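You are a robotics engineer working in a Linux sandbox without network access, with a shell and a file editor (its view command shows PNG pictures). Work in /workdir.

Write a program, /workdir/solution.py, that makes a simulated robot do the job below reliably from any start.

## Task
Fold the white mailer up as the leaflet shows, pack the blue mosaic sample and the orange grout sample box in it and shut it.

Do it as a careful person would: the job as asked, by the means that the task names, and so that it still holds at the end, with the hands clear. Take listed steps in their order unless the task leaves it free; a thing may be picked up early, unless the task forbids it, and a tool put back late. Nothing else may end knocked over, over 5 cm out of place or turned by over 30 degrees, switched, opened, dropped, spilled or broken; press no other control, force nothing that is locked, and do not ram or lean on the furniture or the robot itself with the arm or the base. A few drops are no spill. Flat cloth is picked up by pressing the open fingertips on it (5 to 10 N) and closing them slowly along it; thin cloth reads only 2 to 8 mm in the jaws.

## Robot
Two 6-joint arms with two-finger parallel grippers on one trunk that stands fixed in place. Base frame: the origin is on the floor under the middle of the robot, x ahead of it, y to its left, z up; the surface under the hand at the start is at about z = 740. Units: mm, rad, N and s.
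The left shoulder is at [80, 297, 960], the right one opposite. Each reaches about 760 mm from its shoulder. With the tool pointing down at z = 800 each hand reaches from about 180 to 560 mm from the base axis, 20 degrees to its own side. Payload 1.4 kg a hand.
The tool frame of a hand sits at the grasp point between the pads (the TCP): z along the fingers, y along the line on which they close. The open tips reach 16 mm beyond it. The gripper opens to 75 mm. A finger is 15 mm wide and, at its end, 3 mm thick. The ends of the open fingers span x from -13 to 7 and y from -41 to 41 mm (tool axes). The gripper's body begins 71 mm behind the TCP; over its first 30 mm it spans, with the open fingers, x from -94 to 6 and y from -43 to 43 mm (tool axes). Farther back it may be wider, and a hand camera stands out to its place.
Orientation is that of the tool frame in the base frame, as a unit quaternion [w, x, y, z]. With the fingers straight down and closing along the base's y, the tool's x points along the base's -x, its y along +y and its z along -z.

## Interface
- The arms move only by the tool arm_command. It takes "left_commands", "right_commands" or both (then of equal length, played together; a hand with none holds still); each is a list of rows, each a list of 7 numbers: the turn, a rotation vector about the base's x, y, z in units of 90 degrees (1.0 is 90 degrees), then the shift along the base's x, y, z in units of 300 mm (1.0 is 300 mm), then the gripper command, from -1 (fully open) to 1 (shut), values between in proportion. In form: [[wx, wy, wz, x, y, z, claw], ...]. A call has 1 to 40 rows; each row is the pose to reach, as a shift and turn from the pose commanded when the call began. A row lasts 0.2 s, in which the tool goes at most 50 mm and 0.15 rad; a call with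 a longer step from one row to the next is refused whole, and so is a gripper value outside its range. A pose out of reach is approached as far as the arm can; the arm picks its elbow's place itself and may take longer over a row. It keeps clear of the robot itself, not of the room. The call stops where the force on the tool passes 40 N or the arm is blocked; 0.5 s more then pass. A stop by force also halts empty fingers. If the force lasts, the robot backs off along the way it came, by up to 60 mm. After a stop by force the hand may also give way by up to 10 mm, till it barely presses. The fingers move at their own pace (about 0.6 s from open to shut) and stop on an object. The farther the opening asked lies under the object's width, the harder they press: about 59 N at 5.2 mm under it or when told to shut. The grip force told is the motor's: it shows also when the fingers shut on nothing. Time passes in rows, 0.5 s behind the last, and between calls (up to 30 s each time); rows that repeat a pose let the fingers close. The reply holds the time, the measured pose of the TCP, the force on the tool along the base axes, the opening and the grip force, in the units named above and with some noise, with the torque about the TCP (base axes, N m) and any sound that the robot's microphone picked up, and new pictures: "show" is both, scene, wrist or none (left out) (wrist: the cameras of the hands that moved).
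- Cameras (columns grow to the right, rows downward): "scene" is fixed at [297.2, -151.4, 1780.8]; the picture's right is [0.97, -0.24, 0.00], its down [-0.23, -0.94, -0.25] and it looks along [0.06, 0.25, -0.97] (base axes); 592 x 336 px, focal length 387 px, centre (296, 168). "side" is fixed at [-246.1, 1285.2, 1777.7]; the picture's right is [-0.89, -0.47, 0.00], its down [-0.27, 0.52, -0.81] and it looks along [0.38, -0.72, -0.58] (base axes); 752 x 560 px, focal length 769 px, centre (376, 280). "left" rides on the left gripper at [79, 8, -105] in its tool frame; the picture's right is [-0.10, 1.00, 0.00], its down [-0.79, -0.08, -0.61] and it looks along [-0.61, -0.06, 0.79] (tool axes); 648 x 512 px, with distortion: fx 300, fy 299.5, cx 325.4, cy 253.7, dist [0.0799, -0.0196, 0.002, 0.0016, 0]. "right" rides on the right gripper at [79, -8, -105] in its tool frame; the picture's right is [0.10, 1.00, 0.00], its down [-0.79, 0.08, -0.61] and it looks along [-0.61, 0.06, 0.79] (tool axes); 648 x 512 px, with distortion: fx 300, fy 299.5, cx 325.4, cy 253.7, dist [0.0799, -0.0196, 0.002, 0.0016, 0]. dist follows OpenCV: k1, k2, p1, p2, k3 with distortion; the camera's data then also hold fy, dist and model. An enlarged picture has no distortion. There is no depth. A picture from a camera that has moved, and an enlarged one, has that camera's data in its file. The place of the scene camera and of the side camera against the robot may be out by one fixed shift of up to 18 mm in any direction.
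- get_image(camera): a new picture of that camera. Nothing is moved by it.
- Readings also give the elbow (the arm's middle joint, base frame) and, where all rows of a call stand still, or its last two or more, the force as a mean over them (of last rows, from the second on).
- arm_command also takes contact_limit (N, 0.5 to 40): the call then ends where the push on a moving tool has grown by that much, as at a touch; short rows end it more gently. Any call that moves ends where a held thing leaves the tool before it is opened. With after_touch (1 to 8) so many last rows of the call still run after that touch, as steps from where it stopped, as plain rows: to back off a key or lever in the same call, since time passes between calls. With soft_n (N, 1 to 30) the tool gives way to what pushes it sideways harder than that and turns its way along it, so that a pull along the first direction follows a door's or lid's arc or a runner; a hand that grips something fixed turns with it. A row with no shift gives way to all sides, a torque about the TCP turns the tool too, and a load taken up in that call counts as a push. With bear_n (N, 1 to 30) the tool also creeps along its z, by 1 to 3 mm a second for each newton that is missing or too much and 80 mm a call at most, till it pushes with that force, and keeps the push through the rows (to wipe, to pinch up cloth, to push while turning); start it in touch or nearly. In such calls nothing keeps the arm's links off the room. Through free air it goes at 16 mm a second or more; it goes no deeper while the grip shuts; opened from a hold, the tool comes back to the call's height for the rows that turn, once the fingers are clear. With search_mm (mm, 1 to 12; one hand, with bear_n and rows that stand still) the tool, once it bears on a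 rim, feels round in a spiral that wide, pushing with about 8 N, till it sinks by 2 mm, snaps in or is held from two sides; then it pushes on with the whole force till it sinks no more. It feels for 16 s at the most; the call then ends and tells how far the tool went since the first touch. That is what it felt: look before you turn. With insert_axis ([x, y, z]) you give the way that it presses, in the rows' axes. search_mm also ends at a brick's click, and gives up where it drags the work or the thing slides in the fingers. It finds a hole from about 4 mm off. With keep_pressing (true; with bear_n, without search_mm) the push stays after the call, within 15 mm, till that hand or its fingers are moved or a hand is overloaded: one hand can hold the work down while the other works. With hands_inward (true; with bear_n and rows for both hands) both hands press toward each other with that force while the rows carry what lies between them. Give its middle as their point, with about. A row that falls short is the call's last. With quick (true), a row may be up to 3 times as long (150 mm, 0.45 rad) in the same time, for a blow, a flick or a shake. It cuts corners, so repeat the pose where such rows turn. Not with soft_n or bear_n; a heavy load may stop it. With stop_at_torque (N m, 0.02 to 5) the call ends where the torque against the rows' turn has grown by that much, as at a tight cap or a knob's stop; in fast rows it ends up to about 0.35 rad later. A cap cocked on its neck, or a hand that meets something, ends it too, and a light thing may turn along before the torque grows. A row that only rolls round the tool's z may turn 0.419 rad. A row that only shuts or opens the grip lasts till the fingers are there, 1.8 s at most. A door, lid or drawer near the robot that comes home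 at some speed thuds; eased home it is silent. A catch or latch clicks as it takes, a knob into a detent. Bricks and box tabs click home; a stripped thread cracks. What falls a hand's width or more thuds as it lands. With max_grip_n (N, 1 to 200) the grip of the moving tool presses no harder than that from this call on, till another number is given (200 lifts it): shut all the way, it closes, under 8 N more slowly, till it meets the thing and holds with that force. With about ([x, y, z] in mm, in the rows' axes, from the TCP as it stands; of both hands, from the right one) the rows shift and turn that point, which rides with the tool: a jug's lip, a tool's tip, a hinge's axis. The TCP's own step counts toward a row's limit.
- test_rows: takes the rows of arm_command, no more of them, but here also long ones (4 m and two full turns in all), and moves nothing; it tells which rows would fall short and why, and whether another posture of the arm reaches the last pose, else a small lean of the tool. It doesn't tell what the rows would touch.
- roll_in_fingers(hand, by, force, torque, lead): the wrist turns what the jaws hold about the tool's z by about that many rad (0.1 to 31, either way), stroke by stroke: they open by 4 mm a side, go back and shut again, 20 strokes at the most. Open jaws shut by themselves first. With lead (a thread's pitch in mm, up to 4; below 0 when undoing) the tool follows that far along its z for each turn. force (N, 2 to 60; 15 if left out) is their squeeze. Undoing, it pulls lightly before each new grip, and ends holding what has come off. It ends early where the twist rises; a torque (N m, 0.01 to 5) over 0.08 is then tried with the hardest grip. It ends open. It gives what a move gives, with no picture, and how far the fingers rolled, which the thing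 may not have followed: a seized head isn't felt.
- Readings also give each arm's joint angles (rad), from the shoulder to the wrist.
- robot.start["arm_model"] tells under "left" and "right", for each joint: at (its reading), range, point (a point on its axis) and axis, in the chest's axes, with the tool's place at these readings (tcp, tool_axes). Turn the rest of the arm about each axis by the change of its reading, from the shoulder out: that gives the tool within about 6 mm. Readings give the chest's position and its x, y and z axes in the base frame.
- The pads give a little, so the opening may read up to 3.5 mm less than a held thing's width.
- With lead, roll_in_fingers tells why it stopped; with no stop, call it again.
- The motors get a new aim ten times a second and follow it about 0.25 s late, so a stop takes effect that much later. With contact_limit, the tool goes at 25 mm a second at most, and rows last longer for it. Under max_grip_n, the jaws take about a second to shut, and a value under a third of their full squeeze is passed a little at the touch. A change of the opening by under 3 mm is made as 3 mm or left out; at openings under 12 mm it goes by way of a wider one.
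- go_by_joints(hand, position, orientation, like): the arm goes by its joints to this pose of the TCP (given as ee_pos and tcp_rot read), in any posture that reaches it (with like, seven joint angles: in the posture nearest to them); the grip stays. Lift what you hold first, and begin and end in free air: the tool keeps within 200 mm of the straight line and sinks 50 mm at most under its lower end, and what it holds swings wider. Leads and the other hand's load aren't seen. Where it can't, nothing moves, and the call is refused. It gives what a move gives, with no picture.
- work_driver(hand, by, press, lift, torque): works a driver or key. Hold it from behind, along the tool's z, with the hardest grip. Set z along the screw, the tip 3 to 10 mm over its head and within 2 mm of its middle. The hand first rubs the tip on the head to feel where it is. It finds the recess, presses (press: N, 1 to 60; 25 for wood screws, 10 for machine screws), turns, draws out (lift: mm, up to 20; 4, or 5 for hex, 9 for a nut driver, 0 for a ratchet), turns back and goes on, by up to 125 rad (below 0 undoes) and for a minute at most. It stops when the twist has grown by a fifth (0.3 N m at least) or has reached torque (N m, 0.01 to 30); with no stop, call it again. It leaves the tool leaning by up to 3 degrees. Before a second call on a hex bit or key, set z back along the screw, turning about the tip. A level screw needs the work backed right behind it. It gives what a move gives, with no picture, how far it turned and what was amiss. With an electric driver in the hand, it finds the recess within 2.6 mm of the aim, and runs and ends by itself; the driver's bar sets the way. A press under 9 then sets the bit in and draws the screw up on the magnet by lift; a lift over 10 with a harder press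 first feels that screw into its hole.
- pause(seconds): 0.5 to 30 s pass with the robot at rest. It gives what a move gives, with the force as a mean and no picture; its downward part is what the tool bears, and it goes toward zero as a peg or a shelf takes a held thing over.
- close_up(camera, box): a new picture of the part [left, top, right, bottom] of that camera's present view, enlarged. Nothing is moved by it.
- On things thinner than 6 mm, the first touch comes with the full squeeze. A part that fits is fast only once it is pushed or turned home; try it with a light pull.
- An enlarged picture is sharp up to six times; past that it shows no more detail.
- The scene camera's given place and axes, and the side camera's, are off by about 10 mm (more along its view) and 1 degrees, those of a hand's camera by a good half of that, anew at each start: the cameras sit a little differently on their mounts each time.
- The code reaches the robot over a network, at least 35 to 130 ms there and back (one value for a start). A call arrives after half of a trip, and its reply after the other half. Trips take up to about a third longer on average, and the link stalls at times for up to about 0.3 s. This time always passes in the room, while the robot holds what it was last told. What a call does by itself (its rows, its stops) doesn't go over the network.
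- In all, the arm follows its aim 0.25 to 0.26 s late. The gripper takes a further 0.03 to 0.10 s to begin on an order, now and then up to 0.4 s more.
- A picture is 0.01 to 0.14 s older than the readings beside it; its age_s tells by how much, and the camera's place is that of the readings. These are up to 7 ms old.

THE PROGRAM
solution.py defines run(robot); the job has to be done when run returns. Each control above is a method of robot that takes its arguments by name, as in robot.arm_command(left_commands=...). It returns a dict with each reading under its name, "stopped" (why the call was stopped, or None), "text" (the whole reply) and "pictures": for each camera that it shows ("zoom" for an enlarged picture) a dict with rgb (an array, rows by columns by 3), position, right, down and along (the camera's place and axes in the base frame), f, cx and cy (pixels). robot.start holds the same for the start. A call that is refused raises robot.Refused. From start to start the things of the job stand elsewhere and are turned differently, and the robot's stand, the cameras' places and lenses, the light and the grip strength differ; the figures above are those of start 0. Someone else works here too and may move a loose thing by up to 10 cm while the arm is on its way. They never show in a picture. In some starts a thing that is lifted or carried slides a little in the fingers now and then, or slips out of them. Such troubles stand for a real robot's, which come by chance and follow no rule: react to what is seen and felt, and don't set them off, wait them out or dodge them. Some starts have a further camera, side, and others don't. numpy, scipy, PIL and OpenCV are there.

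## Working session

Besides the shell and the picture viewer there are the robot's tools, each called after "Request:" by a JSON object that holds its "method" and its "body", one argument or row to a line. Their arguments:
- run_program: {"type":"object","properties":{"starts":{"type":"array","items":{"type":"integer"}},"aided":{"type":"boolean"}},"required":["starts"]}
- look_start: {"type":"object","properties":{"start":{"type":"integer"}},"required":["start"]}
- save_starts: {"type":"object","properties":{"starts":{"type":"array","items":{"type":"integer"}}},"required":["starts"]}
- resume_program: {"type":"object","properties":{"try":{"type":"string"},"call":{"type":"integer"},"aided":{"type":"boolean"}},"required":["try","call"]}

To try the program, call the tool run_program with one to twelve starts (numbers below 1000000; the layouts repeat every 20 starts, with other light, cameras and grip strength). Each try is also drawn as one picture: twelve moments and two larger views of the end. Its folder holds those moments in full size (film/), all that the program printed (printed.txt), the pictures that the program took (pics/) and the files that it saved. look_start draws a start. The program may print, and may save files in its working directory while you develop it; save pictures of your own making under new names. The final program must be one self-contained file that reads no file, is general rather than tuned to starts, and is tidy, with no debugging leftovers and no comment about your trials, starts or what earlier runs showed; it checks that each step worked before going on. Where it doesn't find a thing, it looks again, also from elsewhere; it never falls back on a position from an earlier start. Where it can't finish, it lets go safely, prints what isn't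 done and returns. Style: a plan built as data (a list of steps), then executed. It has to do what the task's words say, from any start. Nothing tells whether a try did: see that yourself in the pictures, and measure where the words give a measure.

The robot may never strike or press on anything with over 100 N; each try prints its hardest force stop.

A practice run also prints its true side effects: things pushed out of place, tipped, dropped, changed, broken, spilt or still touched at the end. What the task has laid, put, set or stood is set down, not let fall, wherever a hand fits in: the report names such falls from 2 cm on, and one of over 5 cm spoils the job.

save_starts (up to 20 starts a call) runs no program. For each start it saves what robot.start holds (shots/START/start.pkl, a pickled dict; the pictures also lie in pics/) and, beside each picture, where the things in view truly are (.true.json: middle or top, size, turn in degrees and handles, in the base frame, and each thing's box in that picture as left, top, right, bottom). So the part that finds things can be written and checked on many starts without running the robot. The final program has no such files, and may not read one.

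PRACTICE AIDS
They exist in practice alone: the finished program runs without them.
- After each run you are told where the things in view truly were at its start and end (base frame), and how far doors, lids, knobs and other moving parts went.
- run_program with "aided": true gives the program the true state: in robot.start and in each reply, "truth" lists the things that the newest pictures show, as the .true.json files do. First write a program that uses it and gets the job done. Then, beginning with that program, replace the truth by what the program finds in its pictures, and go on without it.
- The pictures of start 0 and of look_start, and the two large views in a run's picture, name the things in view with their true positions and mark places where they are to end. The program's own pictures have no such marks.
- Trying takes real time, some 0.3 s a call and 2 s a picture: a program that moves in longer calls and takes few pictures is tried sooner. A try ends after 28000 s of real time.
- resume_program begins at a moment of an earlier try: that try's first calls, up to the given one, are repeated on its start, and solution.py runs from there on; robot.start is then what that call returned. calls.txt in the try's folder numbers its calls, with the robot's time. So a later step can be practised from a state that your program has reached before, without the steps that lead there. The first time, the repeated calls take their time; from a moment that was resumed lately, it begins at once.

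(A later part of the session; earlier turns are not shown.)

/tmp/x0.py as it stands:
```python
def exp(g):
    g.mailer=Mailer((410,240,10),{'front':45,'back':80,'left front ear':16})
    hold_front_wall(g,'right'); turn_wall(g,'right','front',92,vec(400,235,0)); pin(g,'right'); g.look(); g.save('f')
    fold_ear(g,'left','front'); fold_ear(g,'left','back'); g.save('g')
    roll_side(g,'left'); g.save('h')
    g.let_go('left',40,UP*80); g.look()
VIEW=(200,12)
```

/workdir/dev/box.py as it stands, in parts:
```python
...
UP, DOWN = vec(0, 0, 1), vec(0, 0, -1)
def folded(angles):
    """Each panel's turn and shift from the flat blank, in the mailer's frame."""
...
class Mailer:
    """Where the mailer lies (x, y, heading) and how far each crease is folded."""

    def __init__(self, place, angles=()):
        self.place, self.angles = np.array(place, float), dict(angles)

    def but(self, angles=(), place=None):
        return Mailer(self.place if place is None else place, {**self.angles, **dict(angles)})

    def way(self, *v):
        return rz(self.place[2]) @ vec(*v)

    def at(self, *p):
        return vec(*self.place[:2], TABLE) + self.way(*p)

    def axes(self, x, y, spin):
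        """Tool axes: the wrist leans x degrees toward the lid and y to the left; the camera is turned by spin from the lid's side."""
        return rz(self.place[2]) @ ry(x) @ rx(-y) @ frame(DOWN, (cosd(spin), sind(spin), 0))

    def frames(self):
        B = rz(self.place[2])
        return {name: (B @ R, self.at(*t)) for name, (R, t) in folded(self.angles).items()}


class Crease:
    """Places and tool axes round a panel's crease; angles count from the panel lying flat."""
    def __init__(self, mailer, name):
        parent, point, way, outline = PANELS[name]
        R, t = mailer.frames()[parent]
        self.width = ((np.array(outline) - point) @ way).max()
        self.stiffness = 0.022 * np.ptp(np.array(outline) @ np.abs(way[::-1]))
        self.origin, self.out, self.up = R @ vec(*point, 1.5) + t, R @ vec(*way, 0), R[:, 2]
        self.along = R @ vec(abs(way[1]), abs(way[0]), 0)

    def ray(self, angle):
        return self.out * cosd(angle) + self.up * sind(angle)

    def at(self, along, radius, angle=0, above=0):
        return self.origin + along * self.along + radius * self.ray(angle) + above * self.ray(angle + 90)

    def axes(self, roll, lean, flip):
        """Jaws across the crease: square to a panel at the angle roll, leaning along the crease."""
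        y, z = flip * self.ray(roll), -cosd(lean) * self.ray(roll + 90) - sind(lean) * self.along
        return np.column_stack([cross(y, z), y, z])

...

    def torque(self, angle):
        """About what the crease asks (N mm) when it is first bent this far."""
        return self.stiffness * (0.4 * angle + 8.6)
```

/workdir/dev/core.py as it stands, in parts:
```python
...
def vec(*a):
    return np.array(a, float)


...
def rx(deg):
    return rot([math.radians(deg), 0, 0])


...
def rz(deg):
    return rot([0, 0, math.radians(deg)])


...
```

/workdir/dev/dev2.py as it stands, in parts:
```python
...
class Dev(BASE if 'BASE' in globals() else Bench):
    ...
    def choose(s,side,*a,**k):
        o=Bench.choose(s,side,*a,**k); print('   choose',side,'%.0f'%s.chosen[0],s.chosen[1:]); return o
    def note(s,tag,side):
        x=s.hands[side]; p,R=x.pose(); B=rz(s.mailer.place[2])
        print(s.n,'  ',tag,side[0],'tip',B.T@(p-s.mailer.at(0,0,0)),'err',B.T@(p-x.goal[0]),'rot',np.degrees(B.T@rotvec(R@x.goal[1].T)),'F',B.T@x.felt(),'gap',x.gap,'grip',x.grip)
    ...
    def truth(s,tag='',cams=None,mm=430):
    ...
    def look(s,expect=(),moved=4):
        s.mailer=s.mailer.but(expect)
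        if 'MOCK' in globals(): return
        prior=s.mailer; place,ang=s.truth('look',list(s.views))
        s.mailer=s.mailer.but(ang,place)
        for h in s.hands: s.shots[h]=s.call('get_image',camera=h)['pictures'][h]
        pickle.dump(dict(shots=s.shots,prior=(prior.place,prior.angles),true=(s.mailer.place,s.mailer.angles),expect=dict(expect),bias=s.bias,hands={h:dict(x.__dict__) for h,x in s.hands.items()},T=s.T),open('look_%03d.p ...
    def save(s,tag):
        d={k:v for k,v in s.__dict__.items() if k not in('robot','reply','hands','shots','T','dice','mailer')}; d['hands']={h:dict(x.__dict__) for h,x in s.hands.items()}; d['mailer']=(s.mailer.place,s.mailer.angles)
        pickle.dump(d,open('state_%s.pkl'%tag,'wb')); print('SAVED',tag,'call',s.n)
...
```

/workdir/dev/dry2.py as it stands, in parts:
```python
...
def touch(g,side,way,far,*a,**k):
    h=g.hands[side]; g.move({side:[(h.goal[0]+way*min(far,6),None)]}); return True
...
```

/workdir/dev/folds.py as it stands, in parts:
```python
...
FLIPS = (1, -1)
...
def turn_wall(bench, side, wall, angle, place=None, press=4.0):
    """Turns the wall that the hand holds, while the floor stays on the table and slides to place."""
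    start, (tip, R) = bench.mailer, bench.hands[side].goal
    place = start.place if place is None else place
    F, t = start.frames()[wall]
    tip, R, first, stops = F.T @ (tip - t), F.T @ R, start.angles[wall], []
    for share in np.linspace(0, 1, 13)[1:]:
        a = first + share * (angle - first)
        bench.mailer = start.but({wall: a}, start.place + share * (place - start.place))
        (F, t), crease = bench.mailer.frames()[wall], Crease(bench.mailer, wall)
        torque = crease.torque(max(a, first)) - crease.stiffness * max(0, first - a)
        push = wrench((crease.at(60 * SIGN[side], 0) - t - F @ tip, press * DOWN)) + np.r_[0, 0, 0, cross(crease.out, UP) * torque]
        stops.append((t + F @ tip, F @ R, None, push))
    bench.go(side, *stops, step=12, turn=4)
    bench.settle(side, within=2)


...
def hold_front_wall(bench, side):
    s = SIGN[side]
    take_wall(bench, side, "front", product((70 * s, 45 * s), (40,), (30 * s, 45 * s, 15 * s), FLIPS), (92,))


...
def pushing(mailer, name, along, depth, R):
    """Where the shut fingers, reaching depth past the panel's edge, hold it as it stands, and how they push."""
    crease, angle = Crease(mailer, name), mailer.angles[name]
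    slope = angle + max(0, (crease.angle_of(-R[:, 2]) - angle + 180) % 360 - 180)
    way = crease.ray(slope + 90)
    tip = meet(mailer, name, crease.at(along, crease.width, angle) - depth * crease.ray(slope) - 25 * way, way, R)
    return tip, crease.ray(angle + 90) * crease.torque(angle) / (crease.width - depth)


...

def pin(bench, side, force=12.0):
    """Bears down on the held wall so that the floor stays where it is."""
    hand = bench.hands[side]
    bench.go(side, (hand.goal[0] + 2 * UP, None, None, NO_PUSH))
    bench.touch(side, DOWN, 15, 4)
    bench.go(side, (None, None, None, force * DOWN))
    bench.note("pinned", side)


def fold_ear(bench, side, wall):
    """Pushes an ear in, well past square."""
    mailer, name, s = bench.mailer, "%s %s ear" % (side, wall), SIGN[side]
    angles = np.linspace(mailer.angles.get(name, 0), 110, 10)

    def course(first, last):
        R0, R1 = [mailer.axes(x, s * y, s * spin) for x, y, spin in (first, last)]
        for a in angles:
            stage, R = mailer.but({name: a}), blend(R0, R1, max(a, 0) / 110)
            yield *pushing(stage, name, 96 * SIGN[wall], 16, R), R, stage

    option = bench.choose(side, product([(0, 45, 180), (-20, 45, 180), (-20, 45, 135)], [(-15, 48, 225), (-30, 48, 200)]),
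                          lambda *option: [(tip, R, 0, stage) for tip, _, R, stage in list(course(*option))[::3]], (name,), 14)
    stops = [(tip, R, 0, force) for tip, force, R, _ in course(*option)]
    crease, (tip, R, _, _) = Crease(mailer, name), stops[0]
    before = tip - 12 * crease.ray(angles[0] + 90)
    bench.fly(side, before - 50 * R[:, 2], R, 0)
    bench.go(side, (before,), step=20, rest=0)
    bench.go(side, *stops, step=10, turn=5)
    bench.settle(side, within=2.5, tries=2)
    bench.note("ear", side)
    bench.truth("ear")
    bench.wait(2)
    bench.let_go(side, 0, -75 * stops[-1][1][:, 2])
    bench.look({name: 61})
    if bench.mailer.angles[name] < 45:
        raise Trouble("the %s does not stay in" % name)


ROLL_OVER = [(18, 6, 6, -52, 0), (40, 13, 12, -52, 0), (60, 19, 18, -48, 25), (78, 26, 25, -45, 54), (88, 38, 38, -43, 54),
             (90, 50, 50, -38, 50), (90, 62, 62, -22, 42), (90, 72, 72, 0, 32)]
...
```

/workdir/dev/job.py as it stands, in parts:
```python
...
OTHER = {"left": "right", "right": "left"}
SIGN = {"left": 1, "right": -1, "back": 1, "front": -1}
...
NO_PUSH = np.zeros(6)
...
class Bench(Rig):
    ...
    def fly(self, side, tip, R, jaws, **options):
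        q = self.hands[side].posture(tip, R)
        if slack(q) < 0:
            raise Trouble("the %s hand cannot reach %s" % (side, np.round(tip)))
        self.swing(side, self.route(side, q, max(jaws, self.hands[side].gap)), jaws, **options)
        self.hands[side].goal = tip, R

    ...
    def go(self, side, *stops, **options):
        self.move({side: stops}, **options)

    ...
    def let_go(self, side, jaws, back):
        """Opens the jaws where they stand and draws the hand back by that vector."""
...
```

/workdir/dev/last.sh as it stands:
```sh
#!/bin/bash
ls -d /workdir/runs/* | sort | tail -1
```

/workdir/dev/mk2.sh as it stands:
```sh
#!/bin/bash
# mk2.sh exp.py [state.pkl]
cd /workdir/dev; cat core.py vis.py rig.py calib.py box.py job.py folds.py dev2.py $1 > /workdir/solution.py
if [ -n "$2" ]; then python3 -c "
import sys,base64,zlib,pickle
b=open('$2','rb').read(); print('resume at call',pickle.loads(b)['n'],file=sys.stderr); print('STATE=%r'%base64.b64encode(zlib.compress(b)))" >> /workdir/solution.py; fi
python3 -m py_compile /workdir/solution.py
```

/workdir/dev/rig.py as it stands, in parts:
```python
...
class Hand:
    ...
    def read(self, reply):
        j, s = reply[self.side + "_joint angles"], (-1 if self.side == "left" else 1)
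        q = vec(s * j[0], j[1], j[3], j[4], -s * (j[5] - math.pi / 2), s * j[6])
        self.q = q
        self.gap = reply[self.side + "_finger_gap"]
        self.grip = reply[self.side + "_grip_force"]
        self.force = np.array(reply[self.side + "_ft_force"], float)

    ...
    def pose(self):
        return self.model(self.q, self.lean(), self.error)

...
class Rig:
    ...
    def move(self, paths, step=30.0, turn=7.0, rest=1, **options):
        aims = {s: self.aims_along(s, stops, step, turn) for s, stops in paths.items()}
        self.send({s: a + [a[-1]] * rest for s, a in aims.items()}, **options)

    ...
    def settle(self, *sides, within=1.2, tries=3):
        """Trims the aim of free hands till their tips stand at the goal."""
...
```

```bash
cd /workdir; cat $(dev/last.sh)/out.txt
```

```text
   choose right 24 ('trunk', (-70, 40, -45, 1))
134    face grip r tip [-92.9 -69.3  28.6] err [-0.5  0.7 -1. ] rot [0.  0.2 0. ] F [ 3.   2.9 -3.4] gap 2.4 grip 58.8
137    taken 45 shift 1.6 r tip [-92.  -69.3  27.2] err [-0.7 -0.  -1.4] rot [-0.2  0.3 -0. ] F [ 1.2  1.4 -4.5] gap 2.2 grip 59.1
153    pinned r tip [-57.8 -64.5  38.3] err [ 4.9  4.8 11.3] rot [ 1.1 -1.5 -0.1] F [ -0.6   0.2 -12.8] gap 2.2 grip 58.9
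155 t=0 look box [408.5 241.4  -0.2] off (array([ 8.5,  6.4, -0.2]), 743.0, 1) B=76 F=91 LBE=-2 LFE=17
SAVED f call 157
   choose left 23 ('left inner', ((0, 45, 180), (-15, 48, 225)))
162    ear l tip [-20.2  90.1  32.4] err [ 0.6 -0.4 -0.6] rot [0.4 0.1 0.1] F [-0.5  0.8  1.5] gap 0.0 grip 41.6
164 t=0 ear box [408.5 241.4  -0.1] off (array([0. , 0. , 0.1]), 742.0, 0) B=76 F=91 LBE=-2 LFE=110
169 t=0 look box [408.5 241.4  -0.1] off (array([0., 0., 0.]), 742.0, 0) F=91 LBE=-2 LFE=62
   choose left 21 ('left wing', ((-20, 45, 180), (-15, 48, 225)))
174    ear l tip [30.8 86.4 42.2] err [ 0.1 -2.  -0.4] rot [-0.5  0.1  0.1] F [ 0.8 -1.7 -0.3] gap 0.0 grip 41.8
176 t=0 ear box [408.5 241.4  -0.1] off (array([0., 0., 0.]), 742.0, 0) B=74 F=91 LBE=114 LFE=62
181 t=0 look box [408.5 241.4  -0.1] off (array([ 0.,  0., -0.]), 742.0, 0) F=91 LBE=64 LFE=62
SAVED g call 183
   choose left 39 ('left wing', (-24, 1))
189 t=0 tilted box [407.5 240.4   0.3] off (array([-1. , -1. ,  0.4]), 748.0, 3) F=91 LBE=64 LFE=62 RO=2
199    pinned r tip [-60.6 -78.7  37. ] err [ 2.2 -0.4  0.2] rot [-0.1 -0.7  0.3] F [-0.5 -1.5 -9.2] gap 2.2 grip 59.4
201 t=0 under box [412.5 234.4   0.3] off (array([ 4. , -7. ,  0.5]), 741.0, 0) B=74 F=90 LBE=64 LFE=62 LI=14 LO=4 LT=16
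202    roll 40 13 l tip [ -0.5 177.1  69.1] err [-0.5  4.4 -4.2] rot [ 1.2 -0.3  0. ] F [ 0.7 -2.8  0.7] gap 0.0 grip 41.1
204 t=0 roll box [412.5 234.4   0.3] off (array([ 4. , -7. ,  0.5]), 742.0, 0) F=90 LBE=64 LFE=62 LI=13 LO=5 LT=60
205    roll 60 19 l tip [  0.1 147.1  82.1] err [ 0.1  2.2 -2.4] rot [ 0.4 -0.  -0.1] F [ 0.5 -2.5 -1.5] gap 24.6 grip 0.6
207 t=0 roll box [412.5 233.4   0.3] off (array([ 4. , -8. ,  0.5]), 742.0, 0) F=90 LBE=64 LFE=62 LI=10 LO=5 LT=82
208    roll 78 26 l tip [  1.5 121.5  74. ] err [ 1.5  4.4 -3. ] rot [ 1.5 -0.6 -0.1] F [-0.  -2.4 -1.7] gap 54.1 grip 0.5
210 t=0 roll box [412.5 233.4   0.3] off (array([ 4. , -8. ,  0.5]), 741.0, 0) F=90 LBE=64 LFE=62 LI=9 LO=5 LT=103
211    roll 88 38 l tip [  1.7 102.7  59.4] err [ 1.7 10.1 -4.8] rot [ 2.7 -0.4  0.1] F [ 0.9 -3.4 -2.8] gap 54.1 grip 0.7
213 t=0 roll box [412.5 233.4   0.3] off (array([ 4. , -8. ,  0.5]), 741.0, 0) F=90 LBE=80 LFE=78 LI=9 LO=3 LT=129
214    roll 90 50 l tip [ 1.8 95.3 48.8] err [ 1.8  8.9 -4. ] rot [ 2.4 -0.4  0.1] F [ 0.6 -3.3 -3.1] gap 51.0 grip 0.2
216 t=0 roll box [412.5 233.4   0.3] off (array([ 4. , -8. ,  0.5]), 741.0, 0) B=74 F=90 LBE=87 LFE=86 LI=9 LT=141
217    roll 90 62 l tip [-0.5 88.1 44.9] err [-0.5 -0.2 -1.8] rot [ 0.2  0.3 -0.3] F [ 0.3 -1.6 -2.6] gap 42.2 grip 0.8
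219 t=0 roll box [412.5 233.4   0.3] off (array([ 4. , -8. ,  0.5]), 741.0, 0) B=74 F=90 LBE=87 LFE=87 LI=8 LT=143
220    roll 90 72 l tip [-4.1 84.4 41.9] err [-4.1 -6.2 -2.8] rot [-1.3  0.9 -0.2] F [ 0.1 -0.7 -0.5] gap 32.3 grip 0.0
222 t=0 roll box [412.5 233.4   0.3] off (array([ 4. , -8. ,  0.5]), 741.0, 0) B=74 F=90 LBE=86 LFE=85 LI=7 LT=142
223    closed l tip [-10.9  93.1  26.7] err [-10.9  -6.4  -8.8] rot [-1.4  2.3 -0.5] F [ 0.8  0.8 -3.3] gap 2.4 grip 35.4
225 t=0 closed box [412.5 233.4   0.3] off (array([ 4. , -8. ,  0.4]), 741.0, 0) B=74 F=90 LBE=64 LFE=90 LT=83
SAVED h call 225
229 t=0 look box [412.5 233.4   0.3] off (array([ 4. , -8. ,  0.4]), 742.0, 0) F=90 LBE=64 LFE=62 LT=83
```

```bash
cd /workdir/dev
python3 - <<'E'
s=open('box.py').read()
a=s.index('        self.stiffness = 0.022'); b=s.index('\n',a)
s=s[:a]+'''        self.torque = np.ptp(np.array(outline) @ np.abs(way[::-1])) * (0.3 if name.endswith(("top", "inner")) else 0.9)'''+s[b:]
s=s[:s.index('\n    def torque(self')]
s=s.replace('''    def __init__(self, place, angles=()):
        self.place, self.angles = np.array(place, float), dict(angles)

    def but(self, angles=(), place=None):
        return Mailer(self.place if place is None else place, {**self.angles, **dict(angles)})
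''','''    def __init__(self, place, angles=(), tilt=0.0):
        self.place, self.angles, self.tilt = np.array(place, float), dict(angles), tilt

    def but(self, angles=(), place=None, tilt=None):
        return Mailer(self.place if place is None else place, {**self.angles, **dict(angles)}, self.tilt if tilt is None else tilt)
''').replace('''        B = rz(self.place[2])
        return {name: (B @ R, self.at(*t)) for name, (R, t) in folded(self.angles).items()}''','''        B, T, edge = rz(self.place[2]), rx(self.tilt), vec(0, -103 * np.sign(self.tilt), 1.5)
        return {name: (B @ T @ R, self.at(*(edge + T @ (t - edge)))) for name, (R, t) in folded(self.angles).items()}''').replace(
 '"""Where the mailer lies (x, y, heading) and how far each crease is folded."""','"""Where the mailer lies (x, y, heading), how far each crease is folded, and how far its left side is tilted up."""')
open('box.py','w').write(s)
s=open('folds.py').read()
s=s.replace("crease.torque(angle) / (crease.width - depth)","crease.torque / (crease.width - depth)")
s=s.replace("torque = crease.torque(max(a, first)) - crease.stiffness * max(0, first - a)","torque = crease.torque * (angle > first)")
s=s.replace("product((70 * s, 45 * s), (40,), (30 * s, 45 * s, 15 * s), FLIPS)","product((28 * s, 45 * s), (36,), (40 * s, 30 * s, 50 * s), FLIPS)")
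a=s.index('def pin(');b=s.index('def fold_ear')
s=s[:a]+'''def pin(bench, side, force=12.0):
    """Bears down on the held wall so that the floor stays where it is."""
    hand = bench.hands[side]
    for _ in range(3):
        height = hand.pose()[0][2]
        hand.goal, hand.way = (hand.pose()[0], hand.goal[1]), np.zeros(6)
        bench.go(side, (None, None, None, force * DOWN))
        if hand.pose()[0][2] > height - 1.5:
            break
    hand.goal = hand.pose()[0], hand.goal[1]
    bench.note("pinned", side)


'''+s[b:]
a=s.index('ROLL_OVER =')
s=s[:a]+'''def raise_side(bench, side):
    """Gets a finger under the tilted side, breaks in the wall's top crease, and pushes the outer wall up."""
    holder, s, flat = bench.hands[OTHER[side]], SIGN[side], bench.mailer
    outer, top, inner = side + " outer", side + " top", side + " inner"
    tilted, crease = flat.but(tilt=8 * s), Crease(flat, outer)
    curl = [tilted.but({top: a, inner: 10}) for a in np.linspace(-5, 115, 9)]
    rise = [flat.but({top: 66, outer: a, **dict.fromkeys((side + " front ear", side + " back ear"), 88)}) for a in np.linspace(20, 90, 8)]

    def course(lean, flip):
        R = crease.axes(-56, lean, flip)
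        return [(*pushing(m, inner, 0, 24, R), R, m) for m in curl] + [(*pushing(m, outer, 0, 20, R), R, m) for m in rise]

    option = bench.choose(side, product((-15, -25, -5), FLIPS), lambda *option: [(tip, R, 0, m) for tip, _, R, m in course(*option)[::2]],
                          (outer, top, inner), 12)
    stops = [(tip, R, 0, force) for tip, force, R, _ in course(*option)]
    (F, t), (G, u), (tip, axes) = flat.frames()["floor"], tilted.frames()["floor"], holder.goal
    bench.go(holder.side, (tip, axes, None, NO_PUSH), (u + G @ F.T @ (tip - t), G @ F.T @ axes), step=5, turn=2)
    bench.settle(holder.side)
    bench.note("tilted", holder.side)
    bench.truth("tilted")
    bench.fly(side, crease.at(0, 155, 0, 35), stops[0][1], 0)
    bench.go(side, (crease.at(0, 145, 0, 9),), (crease.at(0, 112, 0, 9),), *stops[:len(curl)], step=12)
    bench.note("curled", side)
    bench.truth("curled")
    bench.go(side, (crease.at(0, 90, 0, 60), None, None, NO_PUSH), (crease.at(0, 85, 0, 9),), (crease.at(0, 44, 0, 9),), step=15)
    bench.settle(side, within=2)
    bench.note("under", side)
    bench.truth("under")
    bench.move({holder.side: [(tip, axes, None, 12 * DOWN)], side: [(None, None, None, stops[len(curl)][3])]}, step=5, turn=2)
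    pin(bench, holder.side)
    bench.truth("flat")
    bench.go(side, *stops[len(curl) + 1:], step=10)
    bench.note("outer", side)
    bench.truth("outer")
    bench.go(side, (crease.at(0, 80, 0, 45), None, None, NO_PUSH), step=15)
    bench.look({outer: 46, top: 66})


ROLL_OVER = [(85, 38, -48, 54, 0), (40, 37, -48, 54, 1), (2, 36, -48, 54, 5), (1.5, 36, -30, 54, 5), (1.5, 36, -15, 50, 5),
             (1.5, 36, 0, 42, 5), (1.5, 36, 0, 30, 5), (1.5, 36, 0, 19, 4)]


def roll_side(bench, side):
    """One finger holds the outer wall upright while the other rolls the inner wall over the ears till its tabs click in."""
    hand, (outer, top, inner) = bench.hands[side], [side + " " + name for name in ("outer", "top", "inner")]
    crease, parts = Crease(bench.mailer, outer), (outer, top, inner, side + " front ear", side + " back ear")
    done = bench.mailer.but(dict.fromkeys(parts, 90))

    def stop(out, up, roll, gap, force, lean, flip):
        return crease.at(0, out, 0, up) - crease.ray(roll) * gap / 2, crease.axes(roll, lean, flip), gap, -force * crease.out

    option = bench.choose(side, product((-24, -30, -18), FLIPS), lambda *option: [(*stop(*key, *option)[:3], done) for key in ROLL_OVER], parts, 12)
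    bench.go(side, stop(*ROLL_OVER[0], *option), step=15)
    for first, last in zip(ROLL_OVER, ROLL_OVER[1:]):
        bench.go(side, *[stop(*key, *option) for key in np.linspace(first, last, 4)[1:]], step=10, turn=4)
        bench.note("roll %d %d" % last[2:4], side)
        bench.truth("roll")
    bench.go(side, (crease.at(0, -3.5, 0, 36), None, 0, 3 * DOWN), step=5, rest=4, max_grip_n=15)
    bench.note("closed", side)
    bench.truth("closed")
    bench.mailer = done
'''
open('folds.py','w').write(s)
E
cat > x1.py <<'E'
def exp(g):
    hold_front_wall(g,'right'); turn_wall(g,'right','front',92,vec(400,235,0)); pin(g,'right'); g.look(); g.save('f')
    fold_ear(g,'left','front'); fold_ear(g,'left','back'); g.save('g')
    raise_side(g,'left'); g.save('h')
    roll_side(g,'left'); g.save('i')
    g.go('left',(None,None,None,18*DOWN),rest=3); g.note('drag','left'); g.truth()
    g.go('left',(None,None,0,18*DOWN),rest=3,max_grip_n=45); g.note('hard','left'); g.truth()
    g.let_go('left',40,UP*80); g.look()
E
sed "s/^def exp(g):/def exp(g):\n    g.park('left'); g.mailer=Mailer((410,240,10),{'front':45,'back':80,'left front ear':16})/" x1.py > /tmp/x0.py; ./mk2.sh /tmp/x0.py;  python3 dry2.py -v 3;  ./mk2.sh x1.py ../runs/043_start3/state_e.pkl
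```

```text
   choose right 17 ('trunk', (-45, 36, -50, 1))
5    face grip r tip [-89.5 -45.   26.9] err [-0.  -0.  -0.1] rot [-0.  0.  0.] F [ 0.3  0.4 -0.4] gap 2.5 grip 50
8    taken 45 shift 0.1 r tip [-89.4 -45.1  26.8] err [-0.  -0.  -0.1] rot [-0.  0.  0.] F [ 0.3  0.4 -0.4] gap 2.5 grip 50
10    pinned r tip [-62.8 -45.2  37.3] err [0. 0. 0.] rot [-0.  0.  0.] F [-0.1  0.  -0.1] gap 2.5 grip 50
SAVED f call 10
   choose left 23 ('left back ear', ((0, 45, 180), (-15, 48, 225)))
13    ear l tip [-20.1  90.6  32. ] err [-0. -0.  0.] rot [-0.  0. -0.] F [-0.1 -0.1 -0. ] gap 0 grip 50
   choose left 17 ('left wing', ((-20, 45, 180), (-15, 48, 225)))
19    ear l tip [28.1 88.5 40.3] err [-0. -0.  0.] rot [-0.  0. -0.] F [-0.1 -0.  -0. ] gap 0 grip 50
SAVED g call 22
   choose left 23 ('table', (-25, 1))
23    tilted r tip [-62.9 -50.7  44.9] err [-0.  -0.  -0.1] rot [-0.  0.  0.] F [-0.1 -0.  -0.1] gap 0 grip 50
25    curled l tip [ -0.  137.4  74.2] err [-0. -0.  0.] rot [-0.  0. -0.] F [-0.1 -0.1 -0. ] gap 0 grip 50
26    under l tip [ -0.  147.   10.5] err [-0. -0. -0.] rot [-0.  0. -0.] F [-0.1 -0.1 -0. ] gap 0 grip 50
28    pinned r tip [-62.9 -45.3  37.1] err [0. 0. 0.] rot [-0.  0.  0.] F [-0.1  0.  -0.1] gap 2.5 grip 50
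29    outer l tip [ -0.  107.4  44.5] err [-0. -0. -0.] rot [-0.  0. -0.] F [-0.1 -0.  -0. ] gap 0 grip 50
SAVED h call 30
   choose left 27 ('left wing', (-24, 1))
32    roll -48 54 l tip [ -0.  124.9  58.6] err [-0. -0. -0.] rot [-0.  0. -0.] F [-0.1 -0.1 -0.1] gap 54.0 grip 12
33    roll -48 54 l tip [-0.  86.9 57.6] err [-0. -0. -0.] rot [-0.  0. -0.] F [-0.1 -0.  -0.1] gap 54.0 grip 12
34    roll -30 54 l tip [-0.1 81.1 51. ] err [-0.1 -0.  -0. ] rot [-0.  0. -0.] F [-0.1 -0.  -0.2] gap 54.0 grip 12
35    roll -15 50 l tip [-0.1 80.3 43.9] err [-0.1 -0.  -0. ] rot [-0.  0. -0.] F [ 0.  -0.  -0.4] gap 50.0 grip 12
36    roll 0 42 l tip [-0.1 83.5 37.5] err [-0.1 -0.  -0. ] rot [-0.  0. -0.] F [ 0.1  0.  -0.5] gap 42.0 grip 12
37    roll 0 30 l tip [-0.1 89.5 37.5] err [-0.1 -0.  -0. ] rot [-0.  0. -0.] F [ 0.   0.  -0.5] gap 30.0 grip 12
38    roll 0 19 l tip [-0.1 95.  37.5] err [-0.1 -0.  -0. ] rot [-0.  0. -0.] F [ 0.   0.  -0.5] gap 19.0 grip 12
39    closed l tip [-0.1 99.5 37.5] err [-0.1 -0.  -0. ] rot [-0.  0. -0.] F [ 0.   0.  -0.5] gap 9 grip 50
SAVED i call 39
40    drag l tip [-0.1 99.5 37.5] err [-0.1 -0.  -0. ] rot [-0.  0. -0.] F [ 0.   0.  -0.5] gap 0 grip 50
41    hard l tip [-0.1 99.5 37.5] err [-0.1 -0.  -0. ] rot [-0.  0. -0.] F [ 0.   0.  -0.5] gap 0 grip 50
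resume at call 131
```

```bash
cd /workdir; ls dev; wc -l dev/*.py solution.py
```

```text
box.py
calib.py
core.py
dev2.py
draw.py
dry2.py
folds.py
job.py
last.sh
mk2.sh
mont.py
old
ortho.py
pl.py
plan0.py
rig.py
vis.py
wr.py
x1.py
   149 dev/box.py
   123 dev/calib.py
   125 dev/core.py
    87 dev/dev2.py
    21 dev/draw.py
    46 dev/dry2.py
   281 dev/folds.py
   137 dev/job.py
    12 dev/mont.py
    14 dev/ortho.py
    16 dev/pl.py
    26 dev/plan0.py
   204 dev/rig.py
    28 dev/vis.py
     8 dev/wr.py
     8 dev/x1.py
  1143 solution.py
  2428 total
```

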